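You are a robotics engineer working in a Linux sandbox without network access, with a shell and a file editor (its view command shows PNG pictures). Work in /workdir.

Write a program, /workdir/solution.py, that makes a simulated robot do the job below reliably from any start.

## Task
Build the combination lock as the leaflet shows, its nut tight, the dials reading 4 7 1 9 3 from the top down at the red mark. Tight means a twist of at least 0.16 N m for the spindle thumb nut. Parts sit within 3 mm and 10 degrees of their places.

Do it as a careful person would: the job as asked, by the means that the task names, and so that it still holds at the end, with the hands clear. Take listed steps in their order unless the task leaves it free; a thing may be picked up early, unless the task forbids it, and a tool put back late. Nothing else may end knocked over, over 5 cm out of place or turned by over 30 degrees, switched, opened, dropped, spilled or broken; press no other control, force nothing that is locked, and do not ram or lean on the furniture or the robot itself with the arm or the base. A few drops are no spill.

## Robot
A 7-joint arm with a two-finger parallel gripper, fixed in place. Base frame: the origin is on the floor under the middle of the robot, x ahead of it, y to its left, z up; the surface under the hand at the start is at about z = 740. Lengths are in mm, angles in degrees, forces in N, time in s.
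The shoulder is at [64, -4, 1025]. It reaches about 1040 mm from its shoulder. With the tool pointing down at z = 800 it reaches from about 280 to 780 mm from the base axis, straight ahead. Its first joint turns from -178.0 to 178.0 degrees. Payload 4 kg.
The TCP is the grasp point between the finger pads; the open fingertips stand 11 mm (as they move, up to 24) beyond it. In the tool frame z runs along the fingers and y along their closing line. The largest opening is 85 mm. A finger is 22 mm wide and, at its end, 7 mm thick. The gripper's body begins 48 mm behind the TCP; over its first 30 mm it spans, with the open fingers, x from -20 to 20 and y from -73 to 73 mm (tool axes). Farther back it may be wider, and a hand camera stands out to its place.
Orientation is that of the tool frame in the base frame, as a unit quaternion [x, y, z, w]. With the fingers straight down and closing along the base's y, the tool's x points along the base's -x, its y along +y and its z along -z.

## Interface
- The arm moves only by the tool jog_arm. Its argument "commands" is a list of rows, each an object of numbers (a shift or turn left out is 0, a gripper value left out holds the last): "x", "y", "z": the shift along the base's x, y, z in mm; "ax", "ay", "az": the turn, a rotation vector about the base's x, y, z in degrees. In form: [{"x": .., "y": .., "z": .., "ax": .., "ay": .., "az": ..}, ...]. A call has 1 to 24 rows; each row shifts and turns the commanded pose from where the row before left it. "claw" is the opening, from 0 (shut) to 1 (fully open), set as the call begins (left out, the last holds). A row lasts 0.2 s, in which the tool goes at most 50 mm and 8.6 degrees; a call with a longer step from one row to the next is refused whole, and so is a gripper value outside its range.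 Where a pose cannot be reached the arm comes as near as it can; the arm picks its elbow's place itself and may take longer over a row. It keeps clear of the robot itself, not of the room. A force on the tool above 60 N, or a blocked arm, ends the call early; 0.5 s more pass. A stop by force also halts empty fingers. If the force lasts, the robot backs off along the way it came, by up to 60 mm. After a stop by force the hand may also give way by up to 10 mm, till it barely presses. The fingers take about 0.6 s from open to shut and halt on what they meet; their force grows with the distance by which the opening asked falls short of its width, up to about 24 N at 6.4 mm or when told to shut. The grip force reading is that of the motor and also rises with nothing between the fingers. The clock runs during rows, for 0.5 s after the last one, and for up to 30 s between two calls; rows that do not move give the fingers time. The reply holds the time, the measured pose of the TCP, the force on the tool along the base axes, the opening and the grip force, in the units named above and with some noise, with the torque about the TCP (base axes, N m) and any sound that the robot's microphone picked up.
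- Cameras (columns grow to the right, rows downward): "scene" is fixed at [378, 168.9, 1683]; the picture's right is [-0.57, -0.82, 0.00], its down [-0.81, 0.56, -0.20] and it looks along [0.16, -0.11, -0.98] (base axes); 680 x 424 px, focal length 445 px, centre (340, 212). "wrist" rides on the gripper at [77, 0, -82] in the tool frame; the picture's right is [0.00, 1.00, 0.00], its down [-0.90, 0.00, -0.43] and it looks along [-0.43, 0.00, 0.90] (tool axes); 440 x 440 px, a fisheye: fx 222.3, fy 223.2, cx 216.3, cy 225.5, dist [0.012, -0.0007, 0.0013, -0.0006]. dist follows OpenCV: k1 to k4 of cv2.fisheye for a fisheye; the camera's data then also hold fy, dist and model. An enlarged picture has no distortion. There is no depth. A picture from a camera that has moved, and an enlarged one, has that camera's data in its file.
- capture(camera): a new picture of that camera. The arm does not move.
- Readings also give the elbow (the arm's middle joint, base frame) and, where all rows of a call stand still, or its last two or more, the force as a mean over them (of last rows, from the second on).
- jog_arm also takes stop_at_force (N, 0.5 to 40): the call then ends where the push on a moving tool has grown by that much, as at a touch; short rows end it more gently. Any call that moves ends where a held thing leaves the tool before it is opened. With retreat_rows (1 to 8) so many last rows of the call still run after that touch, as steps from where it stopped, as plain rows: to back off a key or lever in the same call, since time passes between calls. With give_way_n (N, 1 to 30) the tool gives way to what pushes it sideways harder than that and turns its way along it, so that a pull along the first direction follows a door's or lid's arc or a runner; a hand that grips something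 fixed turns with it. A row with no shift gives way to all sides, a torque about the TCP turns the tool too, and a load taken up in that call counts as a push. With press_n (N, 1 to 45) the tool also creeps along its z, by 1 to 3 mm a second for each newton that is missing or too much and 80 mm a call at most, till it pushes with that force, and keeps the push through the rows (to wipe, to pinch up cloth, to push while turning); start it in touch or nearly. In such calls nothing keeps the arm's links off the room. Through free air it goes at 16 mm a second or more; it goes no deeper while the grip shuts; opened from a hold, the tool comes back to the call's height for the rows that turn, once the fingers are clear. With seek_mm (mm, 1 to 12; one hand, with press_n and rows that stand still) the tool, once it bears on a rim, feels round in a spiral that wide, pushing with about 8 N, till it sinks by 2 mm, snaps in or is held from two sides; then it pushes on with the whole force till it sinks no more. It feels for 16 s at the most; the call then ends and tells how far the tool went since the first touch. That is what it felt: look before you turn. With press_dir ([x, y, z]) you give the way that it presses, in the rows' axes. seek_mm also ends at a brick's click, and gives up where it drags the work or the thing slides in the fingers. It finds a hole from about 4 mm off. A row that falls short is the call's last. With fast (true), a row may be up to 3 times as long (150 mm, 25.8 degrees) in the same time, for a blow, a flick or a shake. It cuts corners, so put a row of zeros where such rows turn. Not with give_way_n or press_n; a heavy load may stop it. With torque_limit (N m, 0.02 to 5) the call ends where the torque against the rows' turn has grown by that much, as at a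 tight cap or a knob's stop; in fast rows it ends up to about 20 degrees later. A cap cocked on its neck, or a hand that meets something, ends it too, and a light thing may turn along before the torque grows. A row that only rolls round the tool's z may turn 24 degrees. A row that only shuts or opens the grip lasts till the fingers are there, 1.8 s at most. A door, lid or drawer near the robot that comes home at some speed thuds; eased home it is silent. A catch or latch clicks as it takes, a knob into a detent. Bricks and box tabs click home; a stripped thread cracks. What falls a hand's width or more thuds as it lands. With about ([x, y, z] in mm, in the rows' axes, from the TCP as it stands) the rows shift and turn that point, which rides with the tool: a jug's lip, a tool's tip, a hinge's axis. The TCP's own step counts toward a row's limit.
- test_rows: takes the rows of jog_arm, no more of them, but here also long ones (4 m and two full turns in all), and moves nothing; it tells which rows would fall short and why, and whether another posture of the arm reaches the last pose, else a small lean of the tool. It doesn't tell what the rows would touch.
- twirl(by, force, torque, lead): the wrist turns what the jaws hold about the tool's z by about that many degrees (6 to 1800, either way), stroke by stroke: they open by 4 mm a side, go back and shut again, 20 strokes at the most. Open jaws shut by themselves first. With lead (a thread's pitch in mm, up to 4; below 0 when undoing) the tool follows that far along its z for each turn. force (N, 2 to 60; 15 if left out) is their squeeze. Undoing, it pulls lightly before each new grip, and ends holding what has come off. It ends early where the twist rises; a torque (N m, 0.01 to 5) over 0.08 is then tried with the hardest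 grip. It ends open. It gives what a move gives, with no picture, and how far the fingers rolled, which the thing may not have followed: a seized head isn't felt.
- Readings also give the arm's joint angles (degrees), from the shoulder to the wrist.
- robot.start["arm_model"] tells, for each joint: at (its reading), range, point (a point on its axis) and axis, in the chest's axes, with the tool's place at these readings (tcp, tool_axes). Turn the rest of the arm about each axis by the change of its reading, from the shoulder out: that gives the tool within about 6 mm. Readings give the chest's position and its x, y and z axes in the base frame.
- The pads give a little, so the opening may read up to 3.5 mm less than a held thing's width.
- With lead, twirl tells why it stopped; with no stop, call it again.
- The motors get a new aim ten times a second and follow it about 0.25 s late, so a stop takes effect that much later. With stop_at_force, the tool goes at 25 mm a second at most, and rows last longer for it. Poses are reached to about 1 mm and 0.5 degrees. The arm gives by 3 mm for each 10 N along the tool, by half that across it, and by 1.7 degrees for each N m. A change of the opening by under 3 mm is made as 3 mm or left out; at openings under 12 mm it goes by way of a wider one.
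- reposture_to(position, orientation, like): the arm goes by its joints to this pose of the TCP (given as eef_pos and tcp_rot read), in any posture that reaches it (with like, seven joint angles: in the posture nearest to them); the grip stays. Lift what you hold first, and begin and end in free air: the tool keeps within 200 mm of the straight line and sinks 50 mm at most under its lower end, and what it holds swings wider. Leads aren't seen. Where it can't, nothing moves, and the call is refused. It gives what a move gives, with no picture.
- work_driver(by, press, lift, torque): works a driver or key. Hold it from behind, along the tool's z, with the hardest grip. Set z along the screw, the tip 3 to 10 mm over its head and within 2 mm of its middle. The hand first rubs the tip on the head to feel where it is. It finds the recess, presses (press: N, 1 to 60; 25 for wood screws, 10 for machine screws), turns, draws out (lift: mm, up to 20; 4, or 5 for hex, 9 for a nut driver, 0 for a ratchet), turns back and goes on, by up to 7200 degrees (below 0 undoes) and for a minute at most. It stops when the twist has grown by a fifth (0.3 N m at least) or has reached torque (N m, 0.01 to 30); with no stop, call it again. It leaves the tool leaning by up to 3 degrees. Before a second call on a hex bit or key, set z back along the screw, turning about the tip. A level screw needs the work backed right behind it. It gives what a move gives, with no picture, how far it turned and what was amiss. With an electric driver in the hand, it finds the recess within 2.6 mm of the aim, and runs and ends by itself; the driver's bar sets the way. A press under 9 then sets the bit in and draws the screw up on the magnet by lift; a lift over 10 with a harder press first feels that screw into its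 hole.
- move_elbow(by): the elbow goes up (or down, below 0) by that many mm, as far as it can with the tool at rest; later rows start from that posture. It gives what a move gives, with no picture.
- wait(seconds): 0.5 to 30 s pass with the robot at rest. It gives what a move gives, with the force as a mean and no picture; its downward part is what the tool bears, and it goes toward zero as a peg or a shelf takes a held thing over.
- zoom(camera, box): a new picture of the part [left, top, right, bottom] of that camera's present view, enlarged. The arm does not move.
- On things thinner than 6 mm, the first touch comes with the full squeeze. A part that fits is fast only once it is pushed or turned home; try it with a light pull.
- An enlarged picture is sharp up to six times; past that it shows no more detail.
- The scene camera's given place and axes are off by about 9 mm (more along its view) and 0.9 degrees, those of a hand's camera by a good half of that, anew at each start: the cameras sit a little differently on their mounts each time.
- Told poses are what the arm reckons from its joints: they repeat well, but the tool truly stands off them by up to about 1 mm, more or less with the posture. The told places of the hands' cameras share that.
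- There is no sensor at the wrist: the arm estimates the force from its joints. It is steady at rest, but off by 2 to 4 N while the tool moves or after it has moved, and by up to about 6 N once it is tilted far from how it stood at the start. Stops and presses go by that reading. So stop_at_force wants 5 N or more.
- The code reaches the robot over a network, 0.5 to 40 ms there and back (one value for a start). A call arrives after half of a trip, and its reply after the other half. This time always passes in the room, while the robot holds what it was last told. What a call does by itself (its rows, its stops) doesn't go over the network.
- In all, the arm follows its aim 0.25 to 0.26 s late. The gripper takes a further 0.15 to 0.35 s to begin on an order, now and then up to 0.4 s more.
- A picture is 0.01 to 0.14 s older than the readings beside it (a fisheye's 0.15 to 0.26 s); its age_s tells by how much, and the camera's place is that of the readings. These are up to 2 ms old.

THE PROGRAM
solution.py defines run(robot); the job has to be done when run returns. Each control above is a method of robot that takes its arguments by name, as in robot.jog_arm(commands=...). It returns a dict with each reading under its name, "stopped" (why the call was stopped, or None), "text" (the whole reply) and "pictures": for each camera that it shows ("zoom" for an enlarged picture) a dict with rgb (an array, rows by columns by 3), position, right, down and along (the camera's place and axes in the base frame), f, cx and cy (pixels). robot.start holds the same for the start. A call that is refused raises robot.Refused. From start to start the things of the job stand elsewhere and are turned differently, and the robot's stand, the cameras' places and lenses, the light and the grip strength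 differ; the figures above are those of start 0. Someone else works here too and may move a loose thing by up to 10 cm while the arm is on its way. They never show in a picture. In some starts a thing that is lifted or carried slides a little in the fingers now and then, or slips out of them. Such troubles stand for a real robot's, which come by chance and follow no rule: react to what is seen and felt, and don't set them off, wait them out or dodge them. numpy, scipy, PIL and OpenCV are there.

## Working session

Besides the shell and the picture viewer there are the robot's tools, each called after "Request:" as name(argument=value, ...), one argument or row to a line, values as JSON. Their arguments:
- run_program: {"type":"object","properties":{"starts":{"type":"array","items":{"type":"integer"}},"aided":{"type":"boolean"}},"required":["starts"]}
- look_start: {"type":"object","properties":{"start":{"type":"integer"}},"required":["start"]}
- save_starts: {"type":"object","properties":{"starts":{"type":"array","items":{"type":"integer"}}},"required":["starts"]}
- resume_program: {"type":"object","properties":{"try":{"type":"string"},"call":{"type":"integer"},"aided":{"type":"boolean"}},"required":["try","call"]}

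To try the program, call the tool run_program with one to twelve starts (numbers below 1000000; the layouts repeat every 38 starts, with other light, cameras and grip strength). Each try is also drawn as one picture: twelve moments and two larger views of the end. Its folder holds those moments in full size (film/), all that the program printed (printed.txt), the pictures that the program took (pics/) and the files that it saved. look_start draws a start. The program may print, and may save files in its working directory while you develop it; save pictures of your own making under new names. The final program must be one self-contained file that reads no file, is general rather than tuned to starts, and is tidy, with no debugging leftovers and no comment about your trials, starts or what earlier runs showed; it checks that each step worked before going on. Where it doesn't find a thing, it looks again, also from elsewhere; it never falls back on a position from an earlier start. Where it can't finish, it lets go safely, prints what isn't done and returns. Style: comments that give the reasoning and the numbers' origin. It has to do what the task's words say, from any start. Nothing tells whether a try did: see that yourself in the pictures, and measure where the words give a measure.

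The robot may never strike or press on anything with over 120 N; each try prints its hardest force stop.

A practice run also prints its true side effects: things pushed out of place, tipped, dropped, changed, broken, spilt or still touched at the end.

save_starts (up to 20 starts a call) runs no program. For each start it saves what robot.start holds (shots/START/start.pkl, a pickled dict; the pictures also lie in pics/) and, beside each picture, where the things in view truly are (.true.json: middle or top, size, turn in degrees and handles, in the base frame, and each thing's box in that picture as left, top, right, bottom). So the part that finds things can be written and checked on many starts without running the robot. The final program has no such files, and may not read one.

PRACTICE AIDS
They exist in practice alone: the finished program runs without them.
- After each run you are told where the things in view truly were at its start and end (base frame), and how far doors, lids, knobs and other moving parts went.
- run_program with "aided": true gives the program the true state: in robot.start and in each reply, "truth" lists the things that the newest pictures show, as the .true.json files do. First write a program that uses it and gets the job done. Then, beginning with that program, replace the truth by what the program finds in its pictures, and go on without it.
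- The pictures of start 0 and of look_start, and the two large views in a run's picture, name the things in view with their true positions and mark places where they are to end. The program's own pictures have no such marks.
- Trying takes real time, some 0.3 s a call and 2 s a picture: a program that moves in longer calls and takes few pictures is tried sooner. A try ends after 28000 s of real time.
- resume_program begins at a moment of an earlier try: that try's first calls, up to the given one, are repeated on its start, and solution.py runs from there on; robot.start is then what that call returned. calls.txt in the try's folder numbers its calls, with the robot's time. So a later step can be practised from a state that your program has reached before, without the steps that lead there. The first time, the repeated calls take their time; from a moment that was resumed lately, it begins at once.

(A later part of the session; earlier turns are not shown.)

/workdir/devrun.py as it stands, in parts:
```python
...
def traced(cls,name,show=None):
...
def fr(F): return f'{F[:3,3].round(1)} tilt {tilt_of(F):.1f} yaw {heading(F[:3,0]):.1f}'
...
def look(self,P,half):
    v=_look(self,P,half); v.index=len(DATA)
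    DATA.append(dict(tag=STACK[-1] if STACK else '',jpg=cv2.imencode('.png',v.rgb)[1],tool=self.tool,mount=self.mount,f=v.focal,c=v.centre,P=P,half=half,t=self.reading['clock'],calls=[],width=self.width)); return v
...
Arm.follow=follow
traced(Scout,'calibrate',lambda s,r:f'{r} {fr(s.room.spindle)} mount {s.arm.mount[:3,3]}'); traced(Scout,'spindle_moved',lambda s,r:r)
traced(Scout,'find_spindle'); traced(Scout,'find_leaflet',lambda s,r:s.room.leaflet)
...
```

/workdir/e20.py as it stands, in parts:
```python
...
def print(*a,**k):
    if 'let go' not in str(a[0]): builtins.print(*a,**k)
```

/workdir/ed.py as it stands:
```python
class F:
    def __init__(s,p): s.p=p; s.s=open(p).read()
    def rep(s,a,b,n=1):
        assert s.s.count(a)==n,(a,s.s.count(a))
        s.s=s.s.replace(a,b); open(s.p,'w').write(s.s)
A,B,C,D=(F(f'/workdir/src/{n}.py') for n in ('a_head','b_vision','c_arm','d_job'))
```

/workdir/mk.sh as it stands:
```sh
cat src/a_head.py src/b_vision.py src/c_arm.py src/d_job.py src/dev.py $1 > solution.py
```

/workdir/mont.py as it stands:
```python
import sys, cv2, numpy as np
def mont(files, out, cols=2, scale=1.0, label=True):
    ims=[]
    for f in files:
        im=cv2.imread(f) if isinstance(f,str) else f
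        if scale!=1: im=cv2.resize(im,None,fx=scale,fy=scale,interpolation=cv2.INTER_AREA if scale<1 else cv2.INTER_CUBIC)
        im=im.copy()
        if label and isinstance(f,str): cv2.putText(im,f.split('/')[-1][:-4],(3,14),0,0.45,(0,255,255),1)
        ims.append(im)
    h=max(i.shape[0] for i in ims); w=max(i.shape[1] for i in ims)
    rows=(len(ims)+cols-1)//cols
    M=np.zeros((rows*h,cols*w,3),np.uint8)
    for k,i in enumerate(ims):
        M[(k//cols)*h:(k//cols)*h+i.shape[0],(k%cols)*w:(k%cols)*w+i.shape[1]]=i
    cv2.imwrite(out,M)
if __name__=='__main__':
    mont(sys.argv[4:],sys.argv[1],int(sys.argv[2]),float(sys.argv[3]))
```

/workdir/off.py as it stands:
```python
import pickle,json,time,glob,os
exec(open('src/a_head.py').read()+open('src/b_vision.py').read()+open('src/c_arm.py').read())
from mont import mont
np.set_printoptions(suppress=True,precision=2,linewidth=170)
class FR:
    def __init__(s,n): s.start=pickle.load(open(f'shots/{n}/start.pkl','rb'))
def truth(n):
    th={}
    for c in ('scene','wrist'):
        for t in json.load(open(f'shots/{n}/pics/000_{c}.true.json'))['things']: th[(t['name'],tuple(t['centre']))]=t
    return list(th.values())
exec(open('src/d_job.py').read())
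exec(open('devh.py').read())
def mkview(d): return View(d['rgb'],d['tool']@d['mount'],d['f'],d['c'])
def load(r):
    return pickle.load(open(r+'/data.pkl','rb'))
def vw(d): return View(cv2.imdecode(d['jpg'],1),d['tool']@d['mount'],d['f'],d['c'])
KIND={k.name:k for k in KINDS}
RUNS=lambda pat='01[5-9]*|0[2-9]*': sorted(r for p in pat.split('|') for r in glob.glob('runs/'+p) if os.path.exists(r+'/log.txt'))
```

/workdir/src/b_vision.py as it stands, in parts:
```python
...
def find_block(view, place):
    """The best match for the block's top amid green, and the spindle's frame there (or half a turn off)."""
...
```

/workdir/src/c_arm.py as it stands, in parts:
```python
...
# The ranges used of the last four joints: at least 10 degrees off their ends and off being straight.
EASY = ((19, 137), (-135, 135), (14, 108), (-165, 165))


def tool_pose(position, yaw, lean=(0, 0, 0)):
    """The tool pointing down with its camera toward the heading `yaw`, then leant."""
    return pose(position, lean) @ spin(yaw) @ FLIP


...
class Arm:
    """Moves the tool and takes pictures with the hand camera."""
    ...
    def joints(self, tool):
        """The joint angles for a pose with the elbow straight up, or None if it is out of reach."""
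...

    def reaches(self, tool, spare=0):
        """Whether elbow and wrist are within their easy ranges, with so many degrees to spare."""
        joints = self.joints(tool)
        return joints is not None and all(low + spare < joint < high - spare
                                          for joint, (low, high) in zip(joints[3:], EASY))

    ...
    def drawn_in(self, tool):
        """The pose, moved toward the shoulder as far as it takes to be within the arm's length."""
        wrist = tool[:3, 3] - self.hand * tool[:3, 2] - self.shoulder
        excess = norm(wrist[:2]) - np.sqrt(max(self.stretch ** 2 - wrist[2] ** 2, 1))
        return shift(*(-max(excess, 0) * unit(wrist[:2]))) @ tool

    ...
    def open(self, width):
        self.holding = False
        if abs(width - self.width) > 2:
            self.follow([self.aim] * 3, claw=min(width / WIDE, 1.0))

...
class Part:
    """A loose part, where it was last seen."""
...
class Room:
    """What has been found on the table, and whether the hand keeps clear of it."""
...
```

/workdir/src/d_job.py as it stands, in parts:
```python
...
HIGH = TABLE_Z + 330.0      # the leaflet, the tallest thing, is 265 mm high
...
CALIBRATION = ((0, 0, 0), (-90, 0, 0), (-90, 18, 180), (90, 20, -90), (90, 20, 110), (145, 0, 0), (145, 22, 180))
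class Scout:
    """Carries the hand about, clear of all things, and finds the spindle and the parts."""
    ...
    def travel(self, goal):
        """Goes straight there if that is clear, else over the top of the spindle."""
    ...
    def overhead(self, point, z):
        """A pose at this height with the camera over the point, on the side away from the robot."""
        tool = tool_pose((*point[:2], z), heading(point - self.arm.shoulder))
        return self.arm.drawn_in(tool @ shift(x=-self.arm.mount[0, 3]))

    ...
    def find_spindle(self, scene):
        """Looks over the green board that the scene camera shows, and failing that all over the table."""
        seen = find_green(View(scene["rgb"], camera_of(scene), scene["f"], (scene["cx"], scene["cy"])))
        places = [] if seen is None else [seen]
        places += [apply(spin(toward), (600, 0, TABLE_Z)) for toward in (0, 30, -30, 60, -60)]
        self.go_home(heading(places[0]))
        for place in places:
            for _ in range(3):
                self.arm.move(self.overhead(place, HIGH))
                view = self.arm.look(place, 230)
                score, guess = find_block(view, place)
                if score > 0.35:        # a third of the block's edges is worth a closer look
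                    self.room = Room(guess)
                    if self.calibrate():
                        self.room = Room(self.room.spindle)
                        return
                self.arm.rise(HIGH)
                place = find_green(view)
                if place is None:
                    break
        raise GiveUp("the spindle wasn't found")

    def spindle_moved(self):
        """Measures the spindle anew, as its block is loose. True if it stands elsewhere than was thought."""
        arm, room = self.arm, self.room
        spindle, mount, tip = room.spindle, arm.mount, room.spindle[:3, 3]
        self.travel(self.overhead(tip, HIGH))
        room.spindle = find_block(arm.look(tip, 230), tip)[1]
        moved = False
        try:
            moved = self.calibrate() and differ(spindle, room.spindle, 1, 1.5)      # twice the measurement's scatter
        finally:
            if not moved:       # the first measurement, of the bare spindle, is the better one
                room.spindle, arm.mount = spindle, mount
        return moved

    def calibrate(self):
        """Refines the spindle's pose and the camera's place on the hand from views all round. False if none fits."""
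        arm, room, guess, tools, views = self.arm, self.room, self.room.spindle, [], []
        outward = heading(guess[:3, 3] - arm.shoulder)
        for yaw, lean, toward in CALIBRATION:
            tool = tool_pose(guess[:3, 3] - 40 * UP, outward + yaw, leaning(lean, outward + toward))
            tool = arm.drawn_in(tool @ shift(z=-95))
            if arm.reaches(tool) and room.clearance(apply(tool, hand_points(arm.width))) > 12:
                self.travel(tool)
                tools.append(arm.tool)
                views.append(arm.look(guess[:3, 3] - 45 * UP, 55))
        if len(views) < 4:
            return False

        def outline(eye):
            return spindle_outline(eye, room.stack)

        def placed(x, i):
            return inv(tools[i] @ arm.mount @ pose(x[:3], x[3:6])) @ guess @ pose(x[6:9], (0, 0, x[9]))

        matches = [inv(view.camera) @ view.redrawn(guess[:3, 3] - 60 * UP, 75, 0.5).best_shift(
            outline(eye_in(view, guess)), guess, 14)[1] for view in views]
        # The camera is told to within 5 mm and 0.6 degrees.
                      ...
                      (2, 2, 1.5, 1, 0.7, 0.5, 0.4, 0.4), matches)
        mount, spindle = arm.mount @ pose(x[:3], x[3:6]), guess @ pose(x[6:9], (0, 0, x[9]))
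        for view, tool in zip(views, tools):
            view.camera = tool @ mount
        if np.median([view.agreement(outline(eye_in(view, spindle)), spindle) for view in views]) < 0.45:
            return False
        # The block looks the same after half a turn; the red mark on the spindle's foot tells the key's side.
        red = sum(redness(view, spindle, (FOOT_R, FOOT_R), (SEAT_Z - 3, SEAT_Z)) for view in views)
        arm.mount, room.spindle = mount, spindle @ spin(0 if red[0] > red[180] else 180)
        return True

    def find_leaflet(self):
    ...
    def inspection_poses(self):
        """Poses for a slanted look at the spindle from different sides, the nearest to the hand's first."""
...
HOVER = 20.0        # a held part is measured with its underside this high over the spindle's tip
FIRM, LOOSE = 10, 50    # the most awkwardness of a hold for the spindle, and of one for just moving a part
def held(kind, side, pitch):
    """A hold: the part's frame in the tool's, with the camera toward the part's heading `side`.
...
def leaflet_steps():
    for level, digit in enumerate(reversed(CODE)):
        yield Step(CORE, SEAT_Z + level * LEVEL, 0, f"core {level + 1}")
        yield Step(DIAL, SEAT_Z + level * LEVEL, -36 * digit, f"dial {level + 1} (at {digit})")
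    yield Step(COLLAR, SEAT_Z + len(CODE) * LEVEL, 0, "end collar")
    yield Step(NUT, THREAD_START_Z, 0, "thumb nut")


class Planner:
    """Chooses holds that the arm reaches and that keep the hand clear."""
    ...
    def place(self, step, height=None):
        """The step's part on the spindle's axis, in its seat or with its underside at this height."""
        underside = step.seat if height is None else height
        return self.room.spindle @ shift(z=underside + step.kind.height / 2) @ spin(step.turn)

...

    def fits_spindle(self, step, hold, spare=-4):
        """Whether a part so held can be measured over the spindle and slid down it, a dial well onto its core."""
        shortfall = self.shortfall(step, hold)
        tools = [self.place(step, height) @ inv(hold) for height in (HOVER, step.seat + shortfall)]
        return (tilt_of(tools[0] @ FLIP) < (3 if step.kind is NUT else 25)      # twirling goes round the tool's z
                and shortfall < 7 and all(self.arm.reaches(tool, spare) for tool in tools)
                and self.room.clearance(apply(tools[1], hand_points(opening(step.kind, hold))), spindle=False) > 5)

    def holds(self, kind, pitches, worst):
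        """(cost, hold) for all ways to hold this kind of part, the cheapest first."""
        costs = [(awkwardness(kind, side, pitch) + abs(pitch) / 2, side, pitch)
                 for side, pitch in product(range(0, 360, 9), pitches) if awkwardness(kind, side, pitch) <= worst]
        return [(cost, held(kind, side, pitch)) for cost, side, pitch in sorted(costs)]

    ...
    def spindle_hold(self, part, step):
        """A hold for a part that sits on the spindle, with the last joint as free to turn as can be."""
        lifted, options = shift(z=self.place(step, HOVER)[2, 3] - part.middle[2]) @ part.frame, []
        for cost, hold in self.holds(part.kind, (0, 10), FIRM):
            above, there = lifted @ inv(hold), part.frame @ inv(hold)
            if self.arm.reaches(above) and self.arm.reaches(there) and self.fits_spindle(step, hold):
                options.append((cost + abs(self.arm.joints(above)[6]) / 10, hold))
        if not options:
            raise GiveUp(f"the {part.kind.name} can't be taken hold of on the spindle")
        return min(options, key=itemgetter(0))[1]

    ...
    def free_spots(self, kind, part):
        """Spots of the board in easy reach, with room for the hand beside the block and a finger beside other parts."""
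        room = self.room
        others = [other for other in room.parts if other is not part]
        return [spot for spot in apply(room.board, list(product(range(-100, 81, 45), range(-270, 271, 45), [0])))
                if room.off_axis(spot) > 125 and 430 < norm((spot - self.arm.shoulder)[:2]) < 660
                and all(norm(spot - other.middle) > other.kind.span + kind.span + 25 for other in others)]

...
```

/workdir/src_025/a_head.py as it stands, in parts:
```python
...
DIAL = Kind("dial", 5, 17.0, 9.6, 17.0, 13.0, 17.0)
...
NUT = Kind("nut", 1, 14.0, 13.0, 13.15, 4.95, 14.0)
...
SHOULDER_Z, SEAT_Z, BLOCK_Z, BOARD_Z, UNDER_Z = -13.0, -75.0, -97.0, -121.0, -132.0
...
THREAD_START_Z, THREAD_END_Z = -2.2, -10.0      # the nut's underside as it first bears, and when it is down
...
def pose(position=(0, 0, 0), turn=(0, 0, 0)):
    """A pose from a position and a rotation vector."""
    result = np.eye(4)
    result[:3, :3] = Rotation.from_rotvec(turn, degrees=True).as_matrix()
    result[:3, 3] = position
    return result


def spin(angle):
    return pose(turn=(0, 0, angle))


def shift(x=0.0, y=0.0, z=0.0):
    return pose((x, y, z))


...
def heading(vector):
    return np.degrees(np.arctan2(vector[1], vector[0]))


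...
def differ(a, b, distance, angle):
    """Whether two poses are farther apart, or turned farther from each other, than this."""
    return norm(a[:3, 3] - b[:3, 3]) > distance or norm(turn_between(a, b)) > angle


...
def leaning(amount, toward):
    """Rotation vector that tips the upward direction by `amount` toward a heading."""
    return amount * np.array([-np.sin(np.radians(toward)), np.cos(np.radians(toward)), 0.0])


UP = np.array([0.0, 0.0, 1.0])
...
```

Request:
run_program(
  starts=[0,7,11,13],
)

```text
start 0: the program ran to its end; ended at 1402 s after 599 calls; force stops 0; side effects: none; picture: runs/026_start0/film.png
truly, at the start (base frame, mm): dial core middle [540.0, 250.0, 756.0], turned -70.0 degrees; number dial middle [416.0, 40.0, 745.0], turned -109.0 degrees; dial core middle [546.0, 293.0, 756.0], turned -26.0 degrees; number dial middle [538.0, -106.0, 756.0], turned -70.0 degrees; dial core middle [701.0, 44.0, 756.0], turned -136.0 degrees; number dial middle [591.0, 14.0, 756.0], turned 74.0 degrees; dial core middle [657.0, 262.0, 756.0], turned -67.0 degrees; number dial middle [604.0, -96.0, 756.0], turned -65.0 degrees; dial core middle [715.0, 102.0, 756.0], turned 114.0 degrees; number dial middle [678.0, -95.0, 756.0], turned 152.0 degrees; end collar middle [506.0, 191.0, 758.0], turned 135.0 degrees; spindle thumb nut middle [375.0, 157.0, 746.0], turned -4.0 degrees; lock spindle middle [610.0, 112.0, 811.0], turned -90.0 degrees; combination lock board middle [610.0, 120.0, 745.0], turned -90.0 degrees
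truly, at the end (base frame, mm): number dial middle [610.0, 136.0, 812.0], turned 108.0 degrees; number dial middle [609.0, 136.0, 841.0], turned -72.0 degrees; number dial middle [611.0, 136.0, 802.0], turned -36.0 degrees; number dial middle [611.0, 137.0, 822.0], turned 37.0 degrees; number dial middle [610.0, 137.0, 832.0], turned 180.0 degrees; end collar middle [619.0, 138.0, 853.0], turned -89.0 degrees; spindle thumb nut middle [610.0, 137.0, 868.0], turned 42.0 degrees; lock spindle middle [610.0, 129.0, 811.0], turned -90.0 degrees; combination lock board middle [610.0, 120.0, 745.0], turned -90.0 degrees
end collar: the part slipped out of the fingers
The lock is built and its nut is tight.

start 7: the program ran to its end; ended at 1591 s after 836 calls; force stops 0; side effects: none; picture: runs/026_start7/film.png
truly, at the start (base frame, mm): dial core middle [640.0, 350.0, 756.0], turned -70.0 degrees; number dial middle [486.0, 108.0, 745.0], turned 57.0 degrees; dial core middle [647.0, 408.0, 756.0], turned -111.0 degrees; number dial middle [563.0, 26.0, 756.0], turned 51.0 degrees; dial core middle [693.0, 328.0, 756.0], turned -163.0 degrees; number dial middle [709.0, 107.0, 756.0], turned 104.0 degrees; dial core middle [839.0, 323.0, 756.0], turned -63.0 degrees; number dial middle [710.0, 20.0, 756.0], turned -50.0 degrees; dial core middle [843.0, 275.0, 756.0], turned -169.0 degrees; number dial middle [768.0, 94.0, 756.0], turned -5.0 degrees; end collar middle [526.0, 305.0, 747.0], turned 4.0 degrees; spindle thumb nut middle [605.0, 170.0, 757.0], turned -90.0 degrees; lock spindle middle [710.0, 212.0, 811.0], turned -90.0 degrees
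truly, at the end (base frame, mm): number dial middle [709.0, 230.0, 832.0], turned -178.0 degrees; number dial middle [709.0, 229.0, 841.0], turned -70.0 degrees; number dial middle [709.0, 230.0, 802.0], turned -35.0 degrees; number dial middle [709.0, 230.0, 822.0], turned 38.0 degrees; number dial middle [709.0, 230.0, 812.0], turned 109.0 degrees; end collar middle [717.0, 230.0, 853.0], turned -88.0 degrees; spindle thumb nut middle [610.0, 130.0, 757.0], turned -96.0 degrees; lock spindle middle [709.0, 222.0, 811.0], turned -89.0 degrees; combination lock board middle [710.0, 220.0, 745.0], turned -90.0 degrees
dial 3 (at 1): the dial doesn't go down to its seat
dial 3 (at 1): the dial has turned in the fingers
Stopped, thumb nut: too many tries. Not done: thumb nut

start 11: the program ran to its end; ended at 1671 s after 705 calls; force stops 0; side effects: none; picture: runs/026_start11/film.png
truly, at the start (base frame, mm): dial core middle [591.0, 369.0, 756.0], turned -56.0 degrees; number dial middle [530.0, 109.0, 756.0], turned 17.0 degrees; dial core middle [591.0, 458.0, 756.0], turned 83.0 degrees; number dial middle [544.0, 41.0, 756.0], turned 40.0 degrees; dial core middle [663.0, 305.0, 756.0], turned -143.0 degrees; number dial middle [701.0, 99.0, 756.0], turned -163.0 degrees; dial core middle [767.0, 286.0, 756.0], turned 6.0 degrees; number dial middle [670.0, 15.0, 756.0], turned -179.0 degrees; dial core middle [756.0, 236.0, 756.0], turned -173.0 degrees; number dial middle [767.0, 62.0, 756.0], turned -32.0 degrees; end collar middle [514.0, 331.0, 758.0], turned 92.0 degrees; spindle thumb nut middle [423.0, 276.0, 746.0], turned -63.0 degrees; lock spindle middle [660.0, 212.0, 811.0], turned -90.0 degrees; combination lock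 board middle [660.0, 220.0, 745.0], turned -90.0 degrees
truly, at the end (base frame, mm): number dial middle [660.0, 230.0, 812.0], turned 109.0 degrees; number dial middle [660.0, 229.0, 832.0], turned -179.0 degrees; number dial middle [660.0, 229.0, 802.0], turned -35.0 degrees; number dial middle [660.0, 229.0, 822.0], turned 37.0 degrees; number dial middle [660.0, 229.0, 841.0], turned -72.0 degrees; end collar middle [668.0, 229.0, 853.0], turned -90.0 degrees; spindle thumb nut middle [660.0, 229.0, 868.0], turned -106.0 degrees; lock spindle middle [660.0, 221.0, 811.0], turned -90.0 degrees; combination lock board middle [660.0, 220.0, 745.0], turned -90.0 degrees
end collar: the collar doesn't go down to its seat
The lock is built and its nut is tight.

start 13: the program ran to its end; ended at 1417 s after 597 calls; force stops 0; side effects: none; picture: runs/026_start13/film.png
truly, at the start (base frame, mm): dial core middle [547.0, 38.0, 756.0], turned 59.0 degrees; number dial middle [504.0, 98.0, 756.0], turned 66.0 degrees; dial core middle [540.0, 420.0, 756.0], turned -125.0 degrees; number dial middle [494.0, 19.0, 756.0], turned 97.0 degrees; dial core middle [663.0, 20.0, 756.0], turned -24.0 degrees; number dial middle [636.0, 113.0, 756.0], turned -145.0 degrees; dial core middle [712.0, 272.0, 756.0], turned -14.0 degrees; number dial middle [610.0, 20.0, 756.0], turned -50.0 degrees; dial core middle [700.0, 95.0, 756.0], turned -21.0 degrees; number dial middle [752.0, 23.0, 756.0], turned -153.0 degrees; end collar middle [496.0, 223.0, 758.0], turned -85.0 degrees; spindle thumb nut middle [492.0, 170.0, 757.0], turned 111.0 degrees; lock spindle middle [610.0, 212.0, 811.0], turned -90.0 degrees; combination lock board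 middle [610.0, 220.0, 745.0], turned -90.0 degrees
truly, at the end (base frame, mm): number dial middle [602.0, 227.0, 812.0], turned 114.0 degrees; number dial middle [601.0, 228.0, 832.0], turned -178.0 degrees; number dial middle [602.0, 227.0, 802.0], turned -31.0 degrees; number dial middle [602.0, 227.0, 841.0], turned -69.0 degrees; number dial middle [602.0, 228.0, 822.0], turned 42.0 degrees; end collar middle [611.0, 228.0, 853.0], turned -87.0 degrees; spindle thumb nut middle [602.0, 227.0, 868.0], turned 34.0 degrees; lock spindle middle [603.0, 219.0, 811.0], turned -87.0 degrees; combination lock board middle [610.0, 220.0, 745.0], turned -90.0 degrees
dial 3 (at 1): the dial isn't where it was
end collar: the collar doesn't go down to its seat
The lock is built and its nut is tight.
```

```bash
cd /workdir; for s in 0 7 11 13; do echo == $s; grep "calibrate\|spindle_moved\|SHOVE\|RAISED" runs/026_start$s/log.txt | cut -c1-170; done
```

```text
== 0
    calibrate True [609.7 119.5 871.2] tilt 0.0 yaw 179.9 mount [ 76.31  -1.84 -79.12] [0.8s]
    calibrate True [609.7 119.4 871.9] tilt 0.0 yaw -179.4 mount [ 76.27  -2.38 -79.79] [0.9s]
  spindle_moved False [1.9s]
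SHOVE core 2 9 30 [0.1 0.1 0. ] [-0.1, -10.0, 1.2] None
    calibrate True [609.6 119.5 872.5] tilt 0.0 yaw -179.9 mount [ 76.18  -1.84 -80.5 ] [0.7s]
  spindle_moved True [1.6s]
SHOVE dial 3 (at 1) 40 0 [ 0.3 29.6  0.1] [3.0, -14.9, 3.1] None
      calibrate True [610.2 149.2 872.2] tilt 0.0 yaw 179.8 mount [ 76.08  -1.89 -80.38] [0.7s]
    spindle_moved True [1.4s]
    calibrate True [610.3 149.1 871.6] tilt 0.0 yaw 179.8 mount [ 76.1   -1.72 -79.45] [0.9s]
  spindle_moved False [1.9s]
SHOVE end collar -14 20 [-0.3 -0.5  0.1] [5.7, 16.1, 1.1] None
  put_on RAISED Slipped('the part slipped out of the fingers') | stopped: stopped in row 5: the held thing left the tool; the commanded pose is now the measured one w 0.0
SHOVE thumb nut -25 0 [ -0.9 -12.3   0.6] [3.4, 16.5, 0.1] None
      calibrate True [609.8 136.1 871.7] tilt 0.0 yaw 179.8 mount [ 76.58  -1.4  -79.59] [0.9s]
    spindle_moved True [2.0s]
== 7
    calibrate True [710.4 219.8 871.2] tilt 0.0 yaw -179.8 mount [ 75.06  -8.17 -78.68] [0.8s]
    calibrate True [710.4 219.7 872.2] tilt 0.0 yaw 179.9 mount [ 74.95  -7.9  -79.6 ] [0.8s]
  spindle_moved False [1.6s]
SHOVE core 2 9 30 [0.  0.2 0.1] [-1.3, -9.4, 1.8] None
    calibrate True [710.3 220.  872.5] tilt 0.0 yaw -179.9 mount [ 75.06  -8.   -79.83] [0.7s]
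  spindle_moved True [1.6s]
SHOVE dial 3 (at 1) 40 0 [ 0.4 23.7 -0.2] [-1.0, -16.8, 2.4] None
      calibrate True [710.8 243.8 872.4] tilt 0.0 yaw -179.9 mount [ 75.    -7.86 -79.7 ] [0.7s]
    spindle_moved True [1.4s]
  put_on RAISED Trouble("the dial doesn't go down to its seat") | stopped: None w 32.4 at [675.7 232.1 919.7] t 549.3 [3.8, 42.7, -31.0, 78.4, 32.0, 44.1, 122.8]
  put_on RAISED Trouble('the dial has turned in the fingers') | stopped: None w 32.4 at [709.1 244.9 917.1] t 555.4 [18.8, 64.9, -11.9, 21.6, 11.2, 93.8, 49.5]
    calibrate True [710.8 243.9 871.8] tilt 0.0 yaw -179.4 mount [ 75.04  -8.43 -79.23] [0.8s]
  spindle_moved False [1.7s]
SHOVE end collar -14 20 [-1.2 -5.   0.6] [2.5, 9.2, -1.1] None
SHOVE thumb nut -25 0 [-3.1 -9.5  0.6] [0.0, 15.8, -0.7] None
== 11
    calibrate True [659.7 220.2 871.8] tilt 0.0 yaw 179.9 mount [ 71.72   2.43 -83.53] [0.8s]
    calibrate True [659.8 220.  872.1] tilt 0.0 yaw -179.7 mount [ 71.61   2.13 -84.04] [0.8s]
  spindle_moved False [1.7s]
SHOVE core 2 9 30 [0.3 0.1 0. ] [-2.9, -9.6, 0.8] None
    calibrate True [659.7 220.3 871.7] tilt 0.0 yaw -179.9 mount [ 71.64   2.42 -83.72] [0.9s]
  spindle_moved False [1.7s]
SHOVE dial 3 (at 1) 40 0 [ 1.1 25.8  0.2] [-2.7, -16.4, 1.2] None
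      calibrate True [660.6 246.2 872.2] tilt 0.0 yaw -179.9 mount [ 71.76   2.57 -84.24] [0.7s]
    spindle_moved True [1.4s]
    calibrate True [660.8 246.3 871.5] tilt 0.0 yaw -179.9 mount [ 71.51   2.65 -83.16] [0.9s]
  spindle_moved False [1.7s]
SHOVE end collar -14 20 [-0.4 -7.6  0.1] [2.0, 12.1, -0.7] None
      calibrate True [660.1 239.5 871.8] tilt 0.0 yaw 177.8 mount [ 71.54   3.53 -84.08] [0.9s]
    spindle_moved True [2.0s]
  put_on RAISED Trouble("the collar doesn't go down to its seat") | stopped: None w 34.0 at [626.3 226.4 920.5] t 945.7 [2.2, 37.2, -31.8, 88.8, 31.8, 39.5, 120.6]
SHOVE thumb nut -25 0 [ -3.2 -10.    0.2] [1.4, 19.3, -0.2] None
      calibrate True [659.2 229.2 872.3] tilt 0.0 yaw -180.0 mount [ 72.28   2.73 -84.37] [0.8s]
    spindle_moved True [1.8s]
      calibrate True [659.2 229.2 872. ] tilt 0.0 yaw -179.9 mount [ 71.79   2.44 -84.13] [0.9s]
    spindle_moved False [2.0s]
== 13
    calibrate True [610.1 220.1 871.8] tilt 0.0 yaw -179.9 mount [ 73.23   0.07 -71.51] [0.8s]
    calibrate True [610.2 220.  872.1] tilt 0.0 yaw 179.8 mount [ 72.96   0.42 -71.8 ] [0.8s]
  spindle_moved False [1.9s]
SHOVE core 2 9 30 [0.  0.2 0.1] [-1.7, -10.6, 2.7] None
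    calibrate True [610.1 220.2 872.2] tilt 0.0 yaw 180.0 mount [ 73.19   0.24 -72.02] [0.8s]
  spindle_moved False [1.7s]
SHOVE dial 3 (at 1) 40 0 [ 1.6 29.2  0.3] [0.8, -13.3, 1.2] None
      calibrate True [610.9 249.3 871.9] tilt 0.0 yaw -179.1 mount [ 73.04   0.39 -71.8 ] [0.7s]
    spindle_moved True [1.5s]
  pick RAISED Trouble("the dial isn't where it was") | stopped: None w 46.2 at [500.1  17.9 820.2] t 530.2 [-4.9, 40.5, -8.6, 94.8, 3.7, 54.7, -15.1]
    calibrate True [610.8 249.3 872.3] tilt 0.0 yaw -179.0 mount [ 73.14   0.15 -71.99] [0.9s]
  spindle_moved False [1.8s]
SHOVE end collar -14 20 [-0.6 -6.5  0.7] [2.0, 9.9, 1.5] None
      calibrate True [610.2 243.5 871.5] tilt 0.0 yaw -179.8 mount [ 73.14   0.01 -71.11] [0.9s]
    spindle_moved True [1.9s]
  put_on RAISED Trouble("the collar doesn't go down to its seat") | stopped: None w 33.7 at [574.7 230.3 920.9] t 931.3 [24.9, 27.9, 1.2, 98.8, -0.6, 31.5, 145.2]
SHOVE thumb nut -25 0 [ -2.1 -13.6   1.1] [-0.2, 11.7, 0.5] None
      calibrate True [602.4 227.  871.9] tilt 0.0 yaw -176.7 mount [ 73.     0.19 -71.72] [0.8s]
    spindle_moved True [1.7s]
```

```bash
cd /workdir; n=$(grep -n "SHOVE thumb" runs/026_start7/log.txt | cut -d: -f1); sed -n "$((n-8)),$((n+60))p" runs/026_start7/log.txt | sed 's/ q \[.*\]//' | cut -c1-190
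```

```text
    see#[110] collar [711.9 244.7 899.1] tilt 0.2 yaw 179.8 fit 0.80 True [-0.6 -0.  -1.1 -0.  -0.3 -0.6]
    short [709.4 243.7 900.2] to [709.3 243.7 875.3] [-0.1, -0.6, 0.7]  [27.4, 53.1, 14.1, 50.9, -8.6, 67.2, -16.4]
    seek [708.7 239.7 875.4] stopped in row 3: it sank and bears again, or is held from two sides; the commanded pose is now the measured one [0.0s]
  put_on [-2.3 -0.  21.1] pitch -10.0 roll -0.0 side -179 [0.2s]
    see#[111] collar [710.  240.1 853.3] tilt 0.5 yaw -180.0 fit 0.69 True [ 0.7  3.7 -1.1 -0.5 -0.1 -0.1]
  inspect [ 0.7  3.7 -1.1 -0.5 -0.1 -0.1] [0.2s]
  short [710.4 305.3 784.2] to [710.5 300.5 783.3] [0.0, -0.9, 0.8] stopped in row 22: the force on the tool changed by as much as was ask [24.9, 74.3, -0.2, 24.0, -0.1, 81.3, 65.5]
  short [707.3 295.8 784.8] to [710.5 280.3 784.2] [0.0, 15.8, -0.7]  [23.7, 71.5, -0.9, 30.3, -0.3, 77.3, 67.3]
SHOVE thumb nut -25 0 [-3.1 -9.5  0.6] [0.0, 15.8, -0.7] None
  short [708.5 295.9 784.4] to [707.3 305.8 784.8] [-1.6, 5.4, 0.5]  [24.0, 72.4, -0.6, 28.2, -0.1, 78.9, 66.5]
  short [693.4 282.3 927.5] to [691.4 288.2 927.4] [0.9, -2.0, 0.6]  [23.7, 63.9, -0.8, 21.1, 0.4, 94.5, 66.5]
  survey 1 parts [0.0s]
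choose thumb nut [605.8 169.9 756.7] tilt 0.0 yaw -0.0 hold [ 0.   0.  19.4] pitch -0.0 roll -0.0 side 9 goes 0
    see#[112] nut [605.5 170.1 758.5] tilt 0.1 yaw -0.0 fit 0.90 True [-0.2  0.3  1.8 -0.1  0.1 -0. ]
  pick True w 27.6 t 977.8
    short [611.  129.6 777.2] to [610.8 129.4 775.1] [0.3, -0.8, 1.4]  [19.7, 51.0, 12.1, 80.0, -12.2, 50.2, 4.7]
      see#[113] dial [607.1 128.1 747.4] tilt 3.6 yaw 0.0 fit 0.46 False 
      see#[113] nut [611.  129.9 757.9] tilt 0.9 yaw 0.0 fit 0.88 True 
    identify [611. 129. 757.] -> 1 [0.2s]
  set_down  [0.3s]
  survey 1 parts [0.0s]
choose thumb nut [611.1 129.9 757.9] tilt 0.0 yaw -0.0 hold [ 0.   0.  19.4] pitch -0.0 roll -0.0 side 9 goes 0
    see#[114] nut [611.9 129.9 758.4] tilt 0.2 yaw 0.0 fit 0.89 True [ 0.9  0.   0.4 -0.  -0.2  0. ]
  pick True w 27.6 t 1004.5
      see#[115] dial [609.8 128.8 752.7] tilt 1.6 yaw 0.0 fit 0.46 False 
      see#[115] nut [610.2 129.4 757.1] tilt 1.3 yaw 0.0 fit 0.88 True 
    identify [611. 129. 757.] -> 1 [0.3s]
  set_down  [0.3s]
  survey 1 parts [0.0s]
choose thumb nut [610.6 129.5 757.9] tilt 0.0 yaw -0.0 hold [ 0.   0.  19.4] pitch -0.0 roll -0.0 side 9 goes 0
    see#[116] nut [611.1 129.7 758.6] tilt 0.1 yaw -0.0 fit 0.88 True [ 0.4  0.2  0.7 -0.1  0.  -0. ]
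  pick True w 27.6 t 1029.8
      see#[117] dial [606.5 127.2 747.5] tilt 3.6 yaw -0.0 fit 0.48 False 
      see#[117] nut [610.4 129.1 757.6] tilt 1.2 yaw 0.0 fit 0.88 True 
    identify [611. 129. 757.] -> 1 [0.2s]
  set_down  [0.3s]
  survey 1 parts [0.0s]
choose thumb nut [610.6 129.2 757.9] tilt 0.0 yaw -0.0 hold [ 0.   0.  19.4] pitch -0.0 roll -0.0 side 9 goes 0
    see#[118] nut [611.  129.3 758.2] tilt 0.2 yaw -0.0 fit 0.89 True [ 0.5  0.2  0.3  0.  -0.2 -0. ]
  pick True w 27.6 t 1055.1
      see#[119] dial [605.9 128.  746.7] tilt 4.4 yaw -0.1 fit 0.48 False 
      see#[119] nut [610.3 130.2 757.6] tilt 0.9 yaw 0.0 fit 0.88 True 
    identify [611. 129. 757.] -> 1 [0.2s]
  set_down  [0.3s]
  survey 1 parts [0.0s]
choose thumb nut [610.5 130.2 757.9] tilt 0.0 yaw -0.0 hold [ 0.   0.  19.4] pitch -0.0 roll -0.0 side 9 goes 0
    see#[120] nut [610.9 130.3 758.7] tilt 0.2 yaw -0.0 fit 0.89 True [ 0.4  0.1  0.8  0.1 -0.1 -0. ]
  pick True w 27.6 t 1082.3
    short [611.2 129.3 777.8] to [610.8 129.4 775.1] [-0.5, 0.7, 1.7]  [18.9, 51.0, 10.5, 79.6, -10.3, 50.5, 3.3]
      see#[121] dial [608.3 127.4 749. ] tilt 1.9 yaw 0.0 fit 0.45 False 
      see#[121] nut [611.3 129.4 757.9] tilt 0.7 yaw 0.0 fit 0.87 True 
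    identify [611. 129. 757.] -> 1 [0.2s]
  set_down  [0.3s]
  survey 1 parts [0.0s]
choose thumb nut [611.3 129.4 757.9] tilt 0.0 yaw -0.0 hold [ 0.   0.  19.4] pitch -0.0 roll -0.0 side 9 goes 0
    see#[122] nut [611.8 129.5 758.3] tilt 0.2 yaw -0.0 fit 0.90 True [ 0.5  0.1  0.4  0.  -0.2 -0. ]
  pick True w 27.6 t 1108.5
      see#[123] nut [610.1 129.6 758.2] tilt 0.5 yaw 0.0 fit 0.86 True 
    identify [611. 129. 757.] -> 1 [0.2s]
  set_down  [0.3s]
  survey 1 parts [0.0s]
choose thumb nut [609.9 129.5 757.9] tilt 0.0 yaw -0.0 hold [ 0.   0.  19.4] pitch -0.0 roll -0.0 side 9 goes 0
    see#[124] nut [610.7 129.6 758.5] tilt 0.1 yaw -0.0 fit 0.90 True [ 0.8  0.1  0.5  0.1 -0.  -0. ]
  pick True w 27.2 t 1133.7
    short [611.  129.8 777. ] to [610.8 129.4 775.1] [0.2, -0.1, 2.5]  [18.1, 50.9, 9.0, 79.8, -9.1, 49.9, 2.5]
      see#[125] nut [611.4 129.9 759. ] tilt 0.2 yaw -0.0 fit 0.86 True 
    identify [611. 129. 757.] -> 1 [0.3s]
  set_down  [0.3s]
  survey 1 parts [0.0s]
```

```bash
cd /workdir; ls shots | sort -n | tr '\n' ' '; cat > t25.py <<'E'
exec(open('off.py').read())
for n in sorted(int(s) for s in os.listdir('shots')):
    arm=Arm(FR(n)); t=[t for t in truth(n) if 'board' in t['name']]
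    if not t: t=[t for t in truth(n) if t['name']=='lock spindle']; off=8
    else: off=0
    if not t: print(n,'-'); continue
    c=np.array(t[0]['centre'])+(0,off,0)
    room=Room(pose((c[0],c[1],872),(0,0,180))); pl=Planner(arm,room); step=list(leaflet_steps())[-1]
    q=[arm.joints(pl.place(step,h)@inv(held(NUT,0,0))) for h in (HOVER,-10)]
    print(n,c[:2].round(),arm.shoulder.round(),round(norm((c-arm.shoulder)[:2])),[None if x is None else round(x[3]) for x in q])
print(arm.upper,arm.fore,arm.hand)
E
python t25.py
```

```text
0 1 2 3 4 5 6 7 8 9 10 11 12 13 14 15 16 17 18 19 0 [610. 120.] [  60.    0. 1025.] 563 [72, 75]
1 -
2 [660. 170.] [  60.    0. 1025.] 624 [54, 57]
3 [610. 220.] [  60.    0. 1025.] 592 [64, 67]
4 [660. 220.] [  60.    0. 1025.] 639 [49, 52]
5 -
6 [610. 120.] [  60.    0. 1025.] 563 [72, 74]
7 [710. 220.] [  60.   -0. 1025.] 686 [27, 32]
8 [610. 120.] [  60.    0. 1025.] 563 [72, 75]
9 [610. 220.] [  60.    0. 1025.] 592 [64, 67]
10 [610. 270.] [  60.    0. 1025.] 613 [58, 61]
11 [660. 220.] [  60.   -0. 1025.] 639 [49, 52]
12 [610. 120.] [  60.    0. 1025.] 563 [72, 74]
13 [610. 220.] [  60.   -0. 1024.] 593 [64, 67]
14 [610. 120.] [  60.    0. 1025.] 563 [72, 74]
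15 -
16 [610. 320.] [  60.    0. 1025.] 636 [50, 53]
17 [610. 220.] [  60.    0. 1025.] 592 [64, 67]
18 [610. 220.] [  60.   -0. 1025.] 592 [64, 67]
19 [610. 120.] [  60.    0. 1025.] 563 [72, 74]
420.77307423360634 314.4330453371592 309.50163165967314
```

```bash
cd /workdir; cat > /tmp/e.py <<'E'
exec(open('ed.py').read())
i=D.s.index("    def spindle_moved(self):"); j=D.s.index("        outward = heading(guess[:3, 3] - arm.shoulder)")
D.rep(D.s[i:j],'''    def spindle_moved(self):
        """Looks whether the spindle's block, which is loose, has slid, and notes where it is now."""
        room, tip = self.room, self.room.spindle[:3, 3]
        self.travel(self.overhead(tip, HIGH))
        spindle, _ = self.calibrate(find_block(self.arm.look(tip, 230), tip)[1])
        if spindle is None:
            return False
        spindle[2, 3] = tip[2]
        if differ(spindle, room.spindle, 1, 1.5):       # twice the measurement's scatter
            room.spindle = spindle
        return room.spindle is spindle

    def calibrate(self, guess):
        """The spindle's pose and the camera's true place on the hand, from views all round; or None twice."""
        arm, room, tools, views = self.arm, self.room, [], []
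''')
D.rep('''                    if self.calibrate():
                        self.room = Room(self.room.spindle)
                        return
''','''                    spindle, mount = self.calibrate(guess)
                    if spindle is not None:
                        self.room, self.arm.mount = Room(spindle), mount
                        return
''')
D.rep('''        if len(views) < 4:
            return False
''','''        if len(views) < 4:
            return None, None
''')
D.rep('''< 0.45:
            return False
''','''< 0.45:
            return None, None
''')
D.rep('''        arm.mount, room.spindle = mount, spindle @ spin(0 if red[0] > red[180] else 180)
        return True
''','''        return spindle @ spin(0 if red[0] > red[180] else 180), mount
''')
C.rep('''EASY = ((19, 137), (-135, 135), (14, 108), (-165, 165))
''','''EASY = ((19, 137), (-135, 135), (14, 108), (-165, 165))
STRETCHED = ((6, 137), *EASY[1:])       # with the elbow almost straight
''')
C.rep('''    def reaches(self, tool, spare=0):
        """Whether elbow and wrist are within their easy ranges, with so many degrees to spare."""''','''    def reaches(self, tool, spare=0, ranges=EASY):
        """Whether elbow and wrist are within their ranges, with so many degrees to spare."""''')
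C.rep("zip(joints[3:], EASY))","zip(joints[3:], ranges))")
D.rep('''    def fits_spindle(self, step, hold, spare=-4):''','''    def reaches_spindle(self, kind, above, there, spare=0):
        """Whether both ends of a way down the spindle are reached. For the nut the hand can't lean to reach farther."""
        tools, ranges = ((self.arm.drawn_in(above), there), STRETCHED) if kind is NUT else ((above, there), EASY)
        return all(self.arm.reaches(tool, spare, ranges) for tool in tools)

    def fits_spindle(self, step, hold, spare=-4):''')
D.rep("and shortfall < 7 and all(self.arm.reaches(tool, spare) for tool in tools)","and shortfall < 7 and self.reaches_spindle(step.kind, *tools, spare)")
D.rep('''            if self.arm.reaches(above) and self.arm.reaches(there) and self.fits_spindle(step, hold):
                options.append((cost + abs(self.arm.joints(above)[6]) / 10, hold))''','''            if self.reaches_spindle(part.kind, above, there) and self.fits_spindle(step, hold):
                options.append((cost + abs(self.arm.joints(there)[6]) / 10, hold))''')
E
python /tmp/e.py
python - <<'E'
s=open('/workdir/devrun.py').read()
s=s.replace("traced(Scout,'calibrate',lambda s,r:f'{r} {fr(s.room.spindle)} mount {s.arm.mount[:3,3]}')","traced(Scout,'calibrate',lambda s,r,g:'None' if r[0] is None else f'{fr(r[0])} mount {r[1][:3,3]}')")
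open('/workdir/devrun.py','w').write(s)
E
cat > t26.py <<'E'
exec(open('off.py').read())
arm=Arm(FR(7))
for c in ((710,220),(710,245),(710,270),(760,120),(660,370),(710,320),(560,70),(510,120),(610,420),(560,270)):
    room=Room(pose((c[0],c[1],872),(0,0,180))); pl=Planner(arm,room); out=[]
    for step in leaflet_steps():
        n=sum(pl.fits_spindle(step,h,2) for _,h in pl.holds(step.kind,(0,10,-10,20),FIRM)); out.append(n)
        room.stack=min(step.seat, THREAD_END_Z)+step.kind.height-SEAT_Z
    sc=Scout(arm); sc.room=room
    try: pl.spindle_hold(Part(NUT,pl.place(step)),step); ok=True
    except GiveUp: ok=False
    outward=heading(room.spindle[:3,3]-arm.shoulder)
    cal=sum(arm.reaches(arm.drawn_in(tool_pose(room.spindle[:3,3]-40*UP,outward+y,leaning(l,outward+t))@shift(z=-95))) for y,l,t in CALIBRATION)
    print(c,round(norm(np.subtract(c,arm.shoulder[:2]))),out,ok,len(list(sc.inspection_poses())),cal,len(pl.free_spots(DIAL,None)))
E
python t26.py
```

```text
(710, 220) 686 [np.int64(58), np.int64(28), np.int64(58), np.int64(28), np.int64(58), np.int64(28), np.int64(58), np.int64(28), np.int64(58), np.int64(28), np.int64(19), np.int64(37)] True 4 7 15
(710, 245) 695 [np.int64(33), np.int64(15), np.int64(33), np.int64(15), np.int64(33), np.int64(15), np.int64(33), np.int64(15), np.int64(33), np.int64(15), np.int64(11), np.int64(36)] True 4 7 14
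(710, 270) 704 [np.int64(27), np.int64(11), np.int64(27), np.int64(11), np.int64(27), np.int64(11), np.int64(27), np.int64(11), np.int64(27), np.int64(11), np.int64(12), np.int64(36)] True 4 7 14
(760, 120) 710 [np.int64(22), np.int64(10), np.int64(22), np.int64(10), np.int64(22), np.int64(10), np.int64(22), np.int64(10), np.int64(22), np.int64(10), np.int64(9), np.int64(37)] True 4 7 10
(660, 370) 705 [np.int64(26), np.int64(13), np.int64(26), np.int64(13), np.int64(26), np.int64(13), np.int64(26), np.int64(13), np.int64(26), np.int64(13), np.int64(14), np.int64(36)] True 4 7 15
(710, 320) 724 [np.int64(17), np.int64(8), np.int64(17), np.int64(8), np.int64(17), np.int64(8), np.int64(17), np.int64(8), np.int64(17), np.int64(8), np.int64(13), np.int64(0)] False 3 7 12
(560, 70) 505 [np.int64(88), np.int64(36), np.int64(88), np.int64(36), np.int64(88), np.int64(36), np.int64(88), np.int64(36), np.int64(88), np.int64(36), np.int64(27), np.int64(36)] True 7 7 37
(510, 120) 466 [np.int64(88), np.int64(35), np.int64(88), np.int64(36), np.int64(88), np.int64(36), np.int64(88), np.int64(37), np.int64(88), np.int64(38), np.int64(30), np.int64(36)] True 8 7 32
(610, 420) 692 [np.int64(51), np.int64(22), np.int64(51), np.int64(22), np.int64(51), np.int64(22), np.int64(51), np.int64(22), np.int64(51), np.int64(22), np.int64(25), np.int64(36)] True 4 7 19
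(560, 270) 568 [np.int64(86), np.int64(36), np.int64(86), np.int64(36), np.int64(86), np.int64(36), np.int64(86), np.int64(36), np.int64(86), np.int64(36), np.int64(36), np.int64(36)] True 6 7 24
```

```bash
cd /workdir; sed -i "s/^SHOVES=.*/SHOVES={'dial 2 (at 9)':(0,0),'core 4':(40,0),'dial 5 (at 4)':(42,0)}/" e21.py; cat devrun.py e21.py > /tmp/x.py; sh mk.sh /tmp/x.py; python -c "import ast;ast.parse(open('solution.py').read())"; awk 'length>120{print FILENAME": "FNR}' src/[a-d]_*.py
```

```text
(no output)
```

Request:
run_program(
  starts=[7,45,16],
)

```text
start 7: the program ran to its end; ended at 1201 s after 489 calls; force stops 0; side effects: none; picture: runs/027_start7/film.png
truly, at the start (base frame, mm): dial core middle [640.0, 350.0, 756.0], turned -70.0 degrees; number dial middle [486.0, 108.0, 745.0], turned 57.0 degrees; dial core middle [647.0, 408.0, 756.0], turned -111.0 degrees; number dial middle [563.0, 26.0, 756.0], turned 51.0 degrees; dial core middle [693.0, 328.0, 756.0], turned -163.0 degrees; number dial middle [709.0, 107.0, 756.0], turned 104.0 degrees; dial core middle [839.0, 323.0, 756.0], turned -63.0 degrees; number dial middle [710.0, 20.0, 756.0], turned -50.0 degrees; dial core middle [843.0, 275.0, 756.0], turned -169.0 degrees; number dial middle [768.0, 94.0, 756.0], turned -5.0 degrees; end collar middle [526.0, 305.0, 747.0], turned 4.0 degrees; spindle thumb nut middle [605.0, 170.0, 757.0], turned -90.0 degrees; lock spindle middle [710.0, 212.0, 811.0], turned -90.0 degrees
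truly, at the end (base frame, mm): number dial middle [712.0, 269.0, 832.0], turned 179.0 degrees; number dial middle [712.0, 268.0, 842.0], turned -72.0 degrees; number dial middle [712.0, 269.0, 802.0], turned -35.0 degrees; number dial middle [712.0, 269.0, 822.0], turned 36.0 degrees; number dial middle [711.0, 269.0, 812.0], turned 108.0 degrees; end collar middle [721.0, 269.0, 854.0], turned -89.0 degrees; spindle thumb nut middle [712.0, 269.0, 868.0], turned 53.0 degrees; lock spindle middle [712.0, 261.0, 811.0], turned -90.0 degrees; combination lock board middle [710.0, 220.0, 745.0], turned -90.0 degrees
dial 5 (at 4): the dial doesn't go down to its seat
The lock is built and its nut is tight.

start 45: the program ran to its end; ended at 1213 s after 511 calls; force stops 0; side effects: none; picture: runs/027_start45/film.png
truly, at the start (base frame, mm): dial core middle [640.0, 350.0, 756.0], turned -70.0 degrees; number dial middle [486.0, 108.0, 745.0], turned 57.0 degrees; dial core middle [647.0, 408.0, 756.0], turned -111.0 degrees; number dial middle [563.0, 26.0, 756.0], turned 51.0 degrees; dial core middle [693.0, 328.0, 756.0], turned -163.0 degrees; number dial middle [709.0, 107.0, 756.0], turned 104.0 degrees; dial core middle [839.0, 323.0, 756.0], turned -63.0 degrees; number dial middle [710.0, 20.0, 756.0], turned -50.0 degrees; dial core middle [843.0, 275.0, 756.0], turned -169.0 degrees; number dial middle [768.0, 94.0, 756.0], turned -5.0 degrees; end collar middle [526.0, 305.0, 747.0], turned 4.0 degrees; spindle thumb nut middle [605.0, 170.0, 757.0], turned -90.0 degrees
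truly, at the end (base frame, mm): number dial middle [712.0, 268.0, 832.0], turned 180.0 degrees; number dial middle [711.0, 268.0, 842.0], turned -71.0 degrees; number dial middle [712.0, 268.0, 802.0], turned -36.0 degrees; number dial middle [712.0, 268.0, 822.0], turned 36.0 degrees; number dial middle [711.0, 268.0, 812.0], turned 108.0 degrees; end collar middle [720.0, 268.0, 854.0], turned -90.0 degrees; spindle thumb nut middle [711.0, 267.0, 868.0], turned 98.0 degrees; lock spindle middle [711.0, 259.0, 811.0], turned -90.0 degrees; combination lock board middle [710.0, 220.0, 745.0], turned -90.0 degrees
dial 1 (at 3): the dial has turned in the fingers
dial 1 (at 3): the dial has turned in the fingers
core 4: the part slipped out of the fingers
core 4: the core doesn't go down to its seat
core 5: the part slipped out of the fingers
dial 5 (at 4): the dial doesn't go down to its seat
The lock is built and its nut is tight.

start 16: the program ran to its end; ended at 1447 s after 663 calls; force stops 0; side effects: none; picture: runs/027_start16/film.png
truly, at the start (base frame, mm): dial core middle [540.0, 450.0, 756.0], turned -70.0 degrees; number dial middle [425.0, 201.0, 745.0], turned 53.0 degrees; dial core middle [540.0, 520.0, 756.0], turned -125.0 degrees; number dial middle [480.0, 112.0, 756.0], turned 2.0 degrees; dial core middle [700.0, 254.0, 756.0], turned 90.0 degrees; number dial middle [610.0, 190.0, 756.0], turned 125.0 degrees; dial core middle [697.0, 304.0, 756.0], turned 74.0 degrees; number dial middle [610.0, 120.0, 756.0], turned -50.0 degrees; dial core middle [717.0, 374.0, 756.0], turned 124.0 degrees; number dial middle [679.0, 191.0, 756.0], turned 81.0 degrees; end collar middle [404.0, 375.0, 747.0], turned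 37.0 degrees; spindle thumb nut middle [395.0, 268.0, 746.0], turned -176.0 degrees; lock spindle middle [610.0, 312.0, 811.0], turned -90.0 degrees
truly, at the end (base frame, mm): dial core middle [611.0, 376.0, 832.0], turned 90.0 degrees; number dial middle [611.0, 375.0, 832.0], turned -180.0 degrees; dial core middle [611.0, 377.0, 842.0], turned -90.0 degrees; number dial middle [610.0, 341.0, 791.0], turned 0.0 degrees; number dial middle [612.0, 377.0, 802.0], turned -36.0 degrees; number dial middle [612.0, 376.0, 822.0], turned 36.0 degrees; number dial middle [611.0, 376.0, 812.0], turned 109.0 degrees; end collar middle [404.0, 375.0, 747.0], turned 37.0 degrees; spindle thumb nut middle [395.0, 268.0, 746.0], turned -176.0 degrees; lock spindle middle [612.0, 368.0, 811.0], turned -89.0 degrees; combination lock board middle [610.0, 321.0, 745.0], turned -90.0 degrees
core 4: the core has turned in the fingers
Stopped, no dial was found. Not done: dial 5 (at 4), end collar, thumb nut
```

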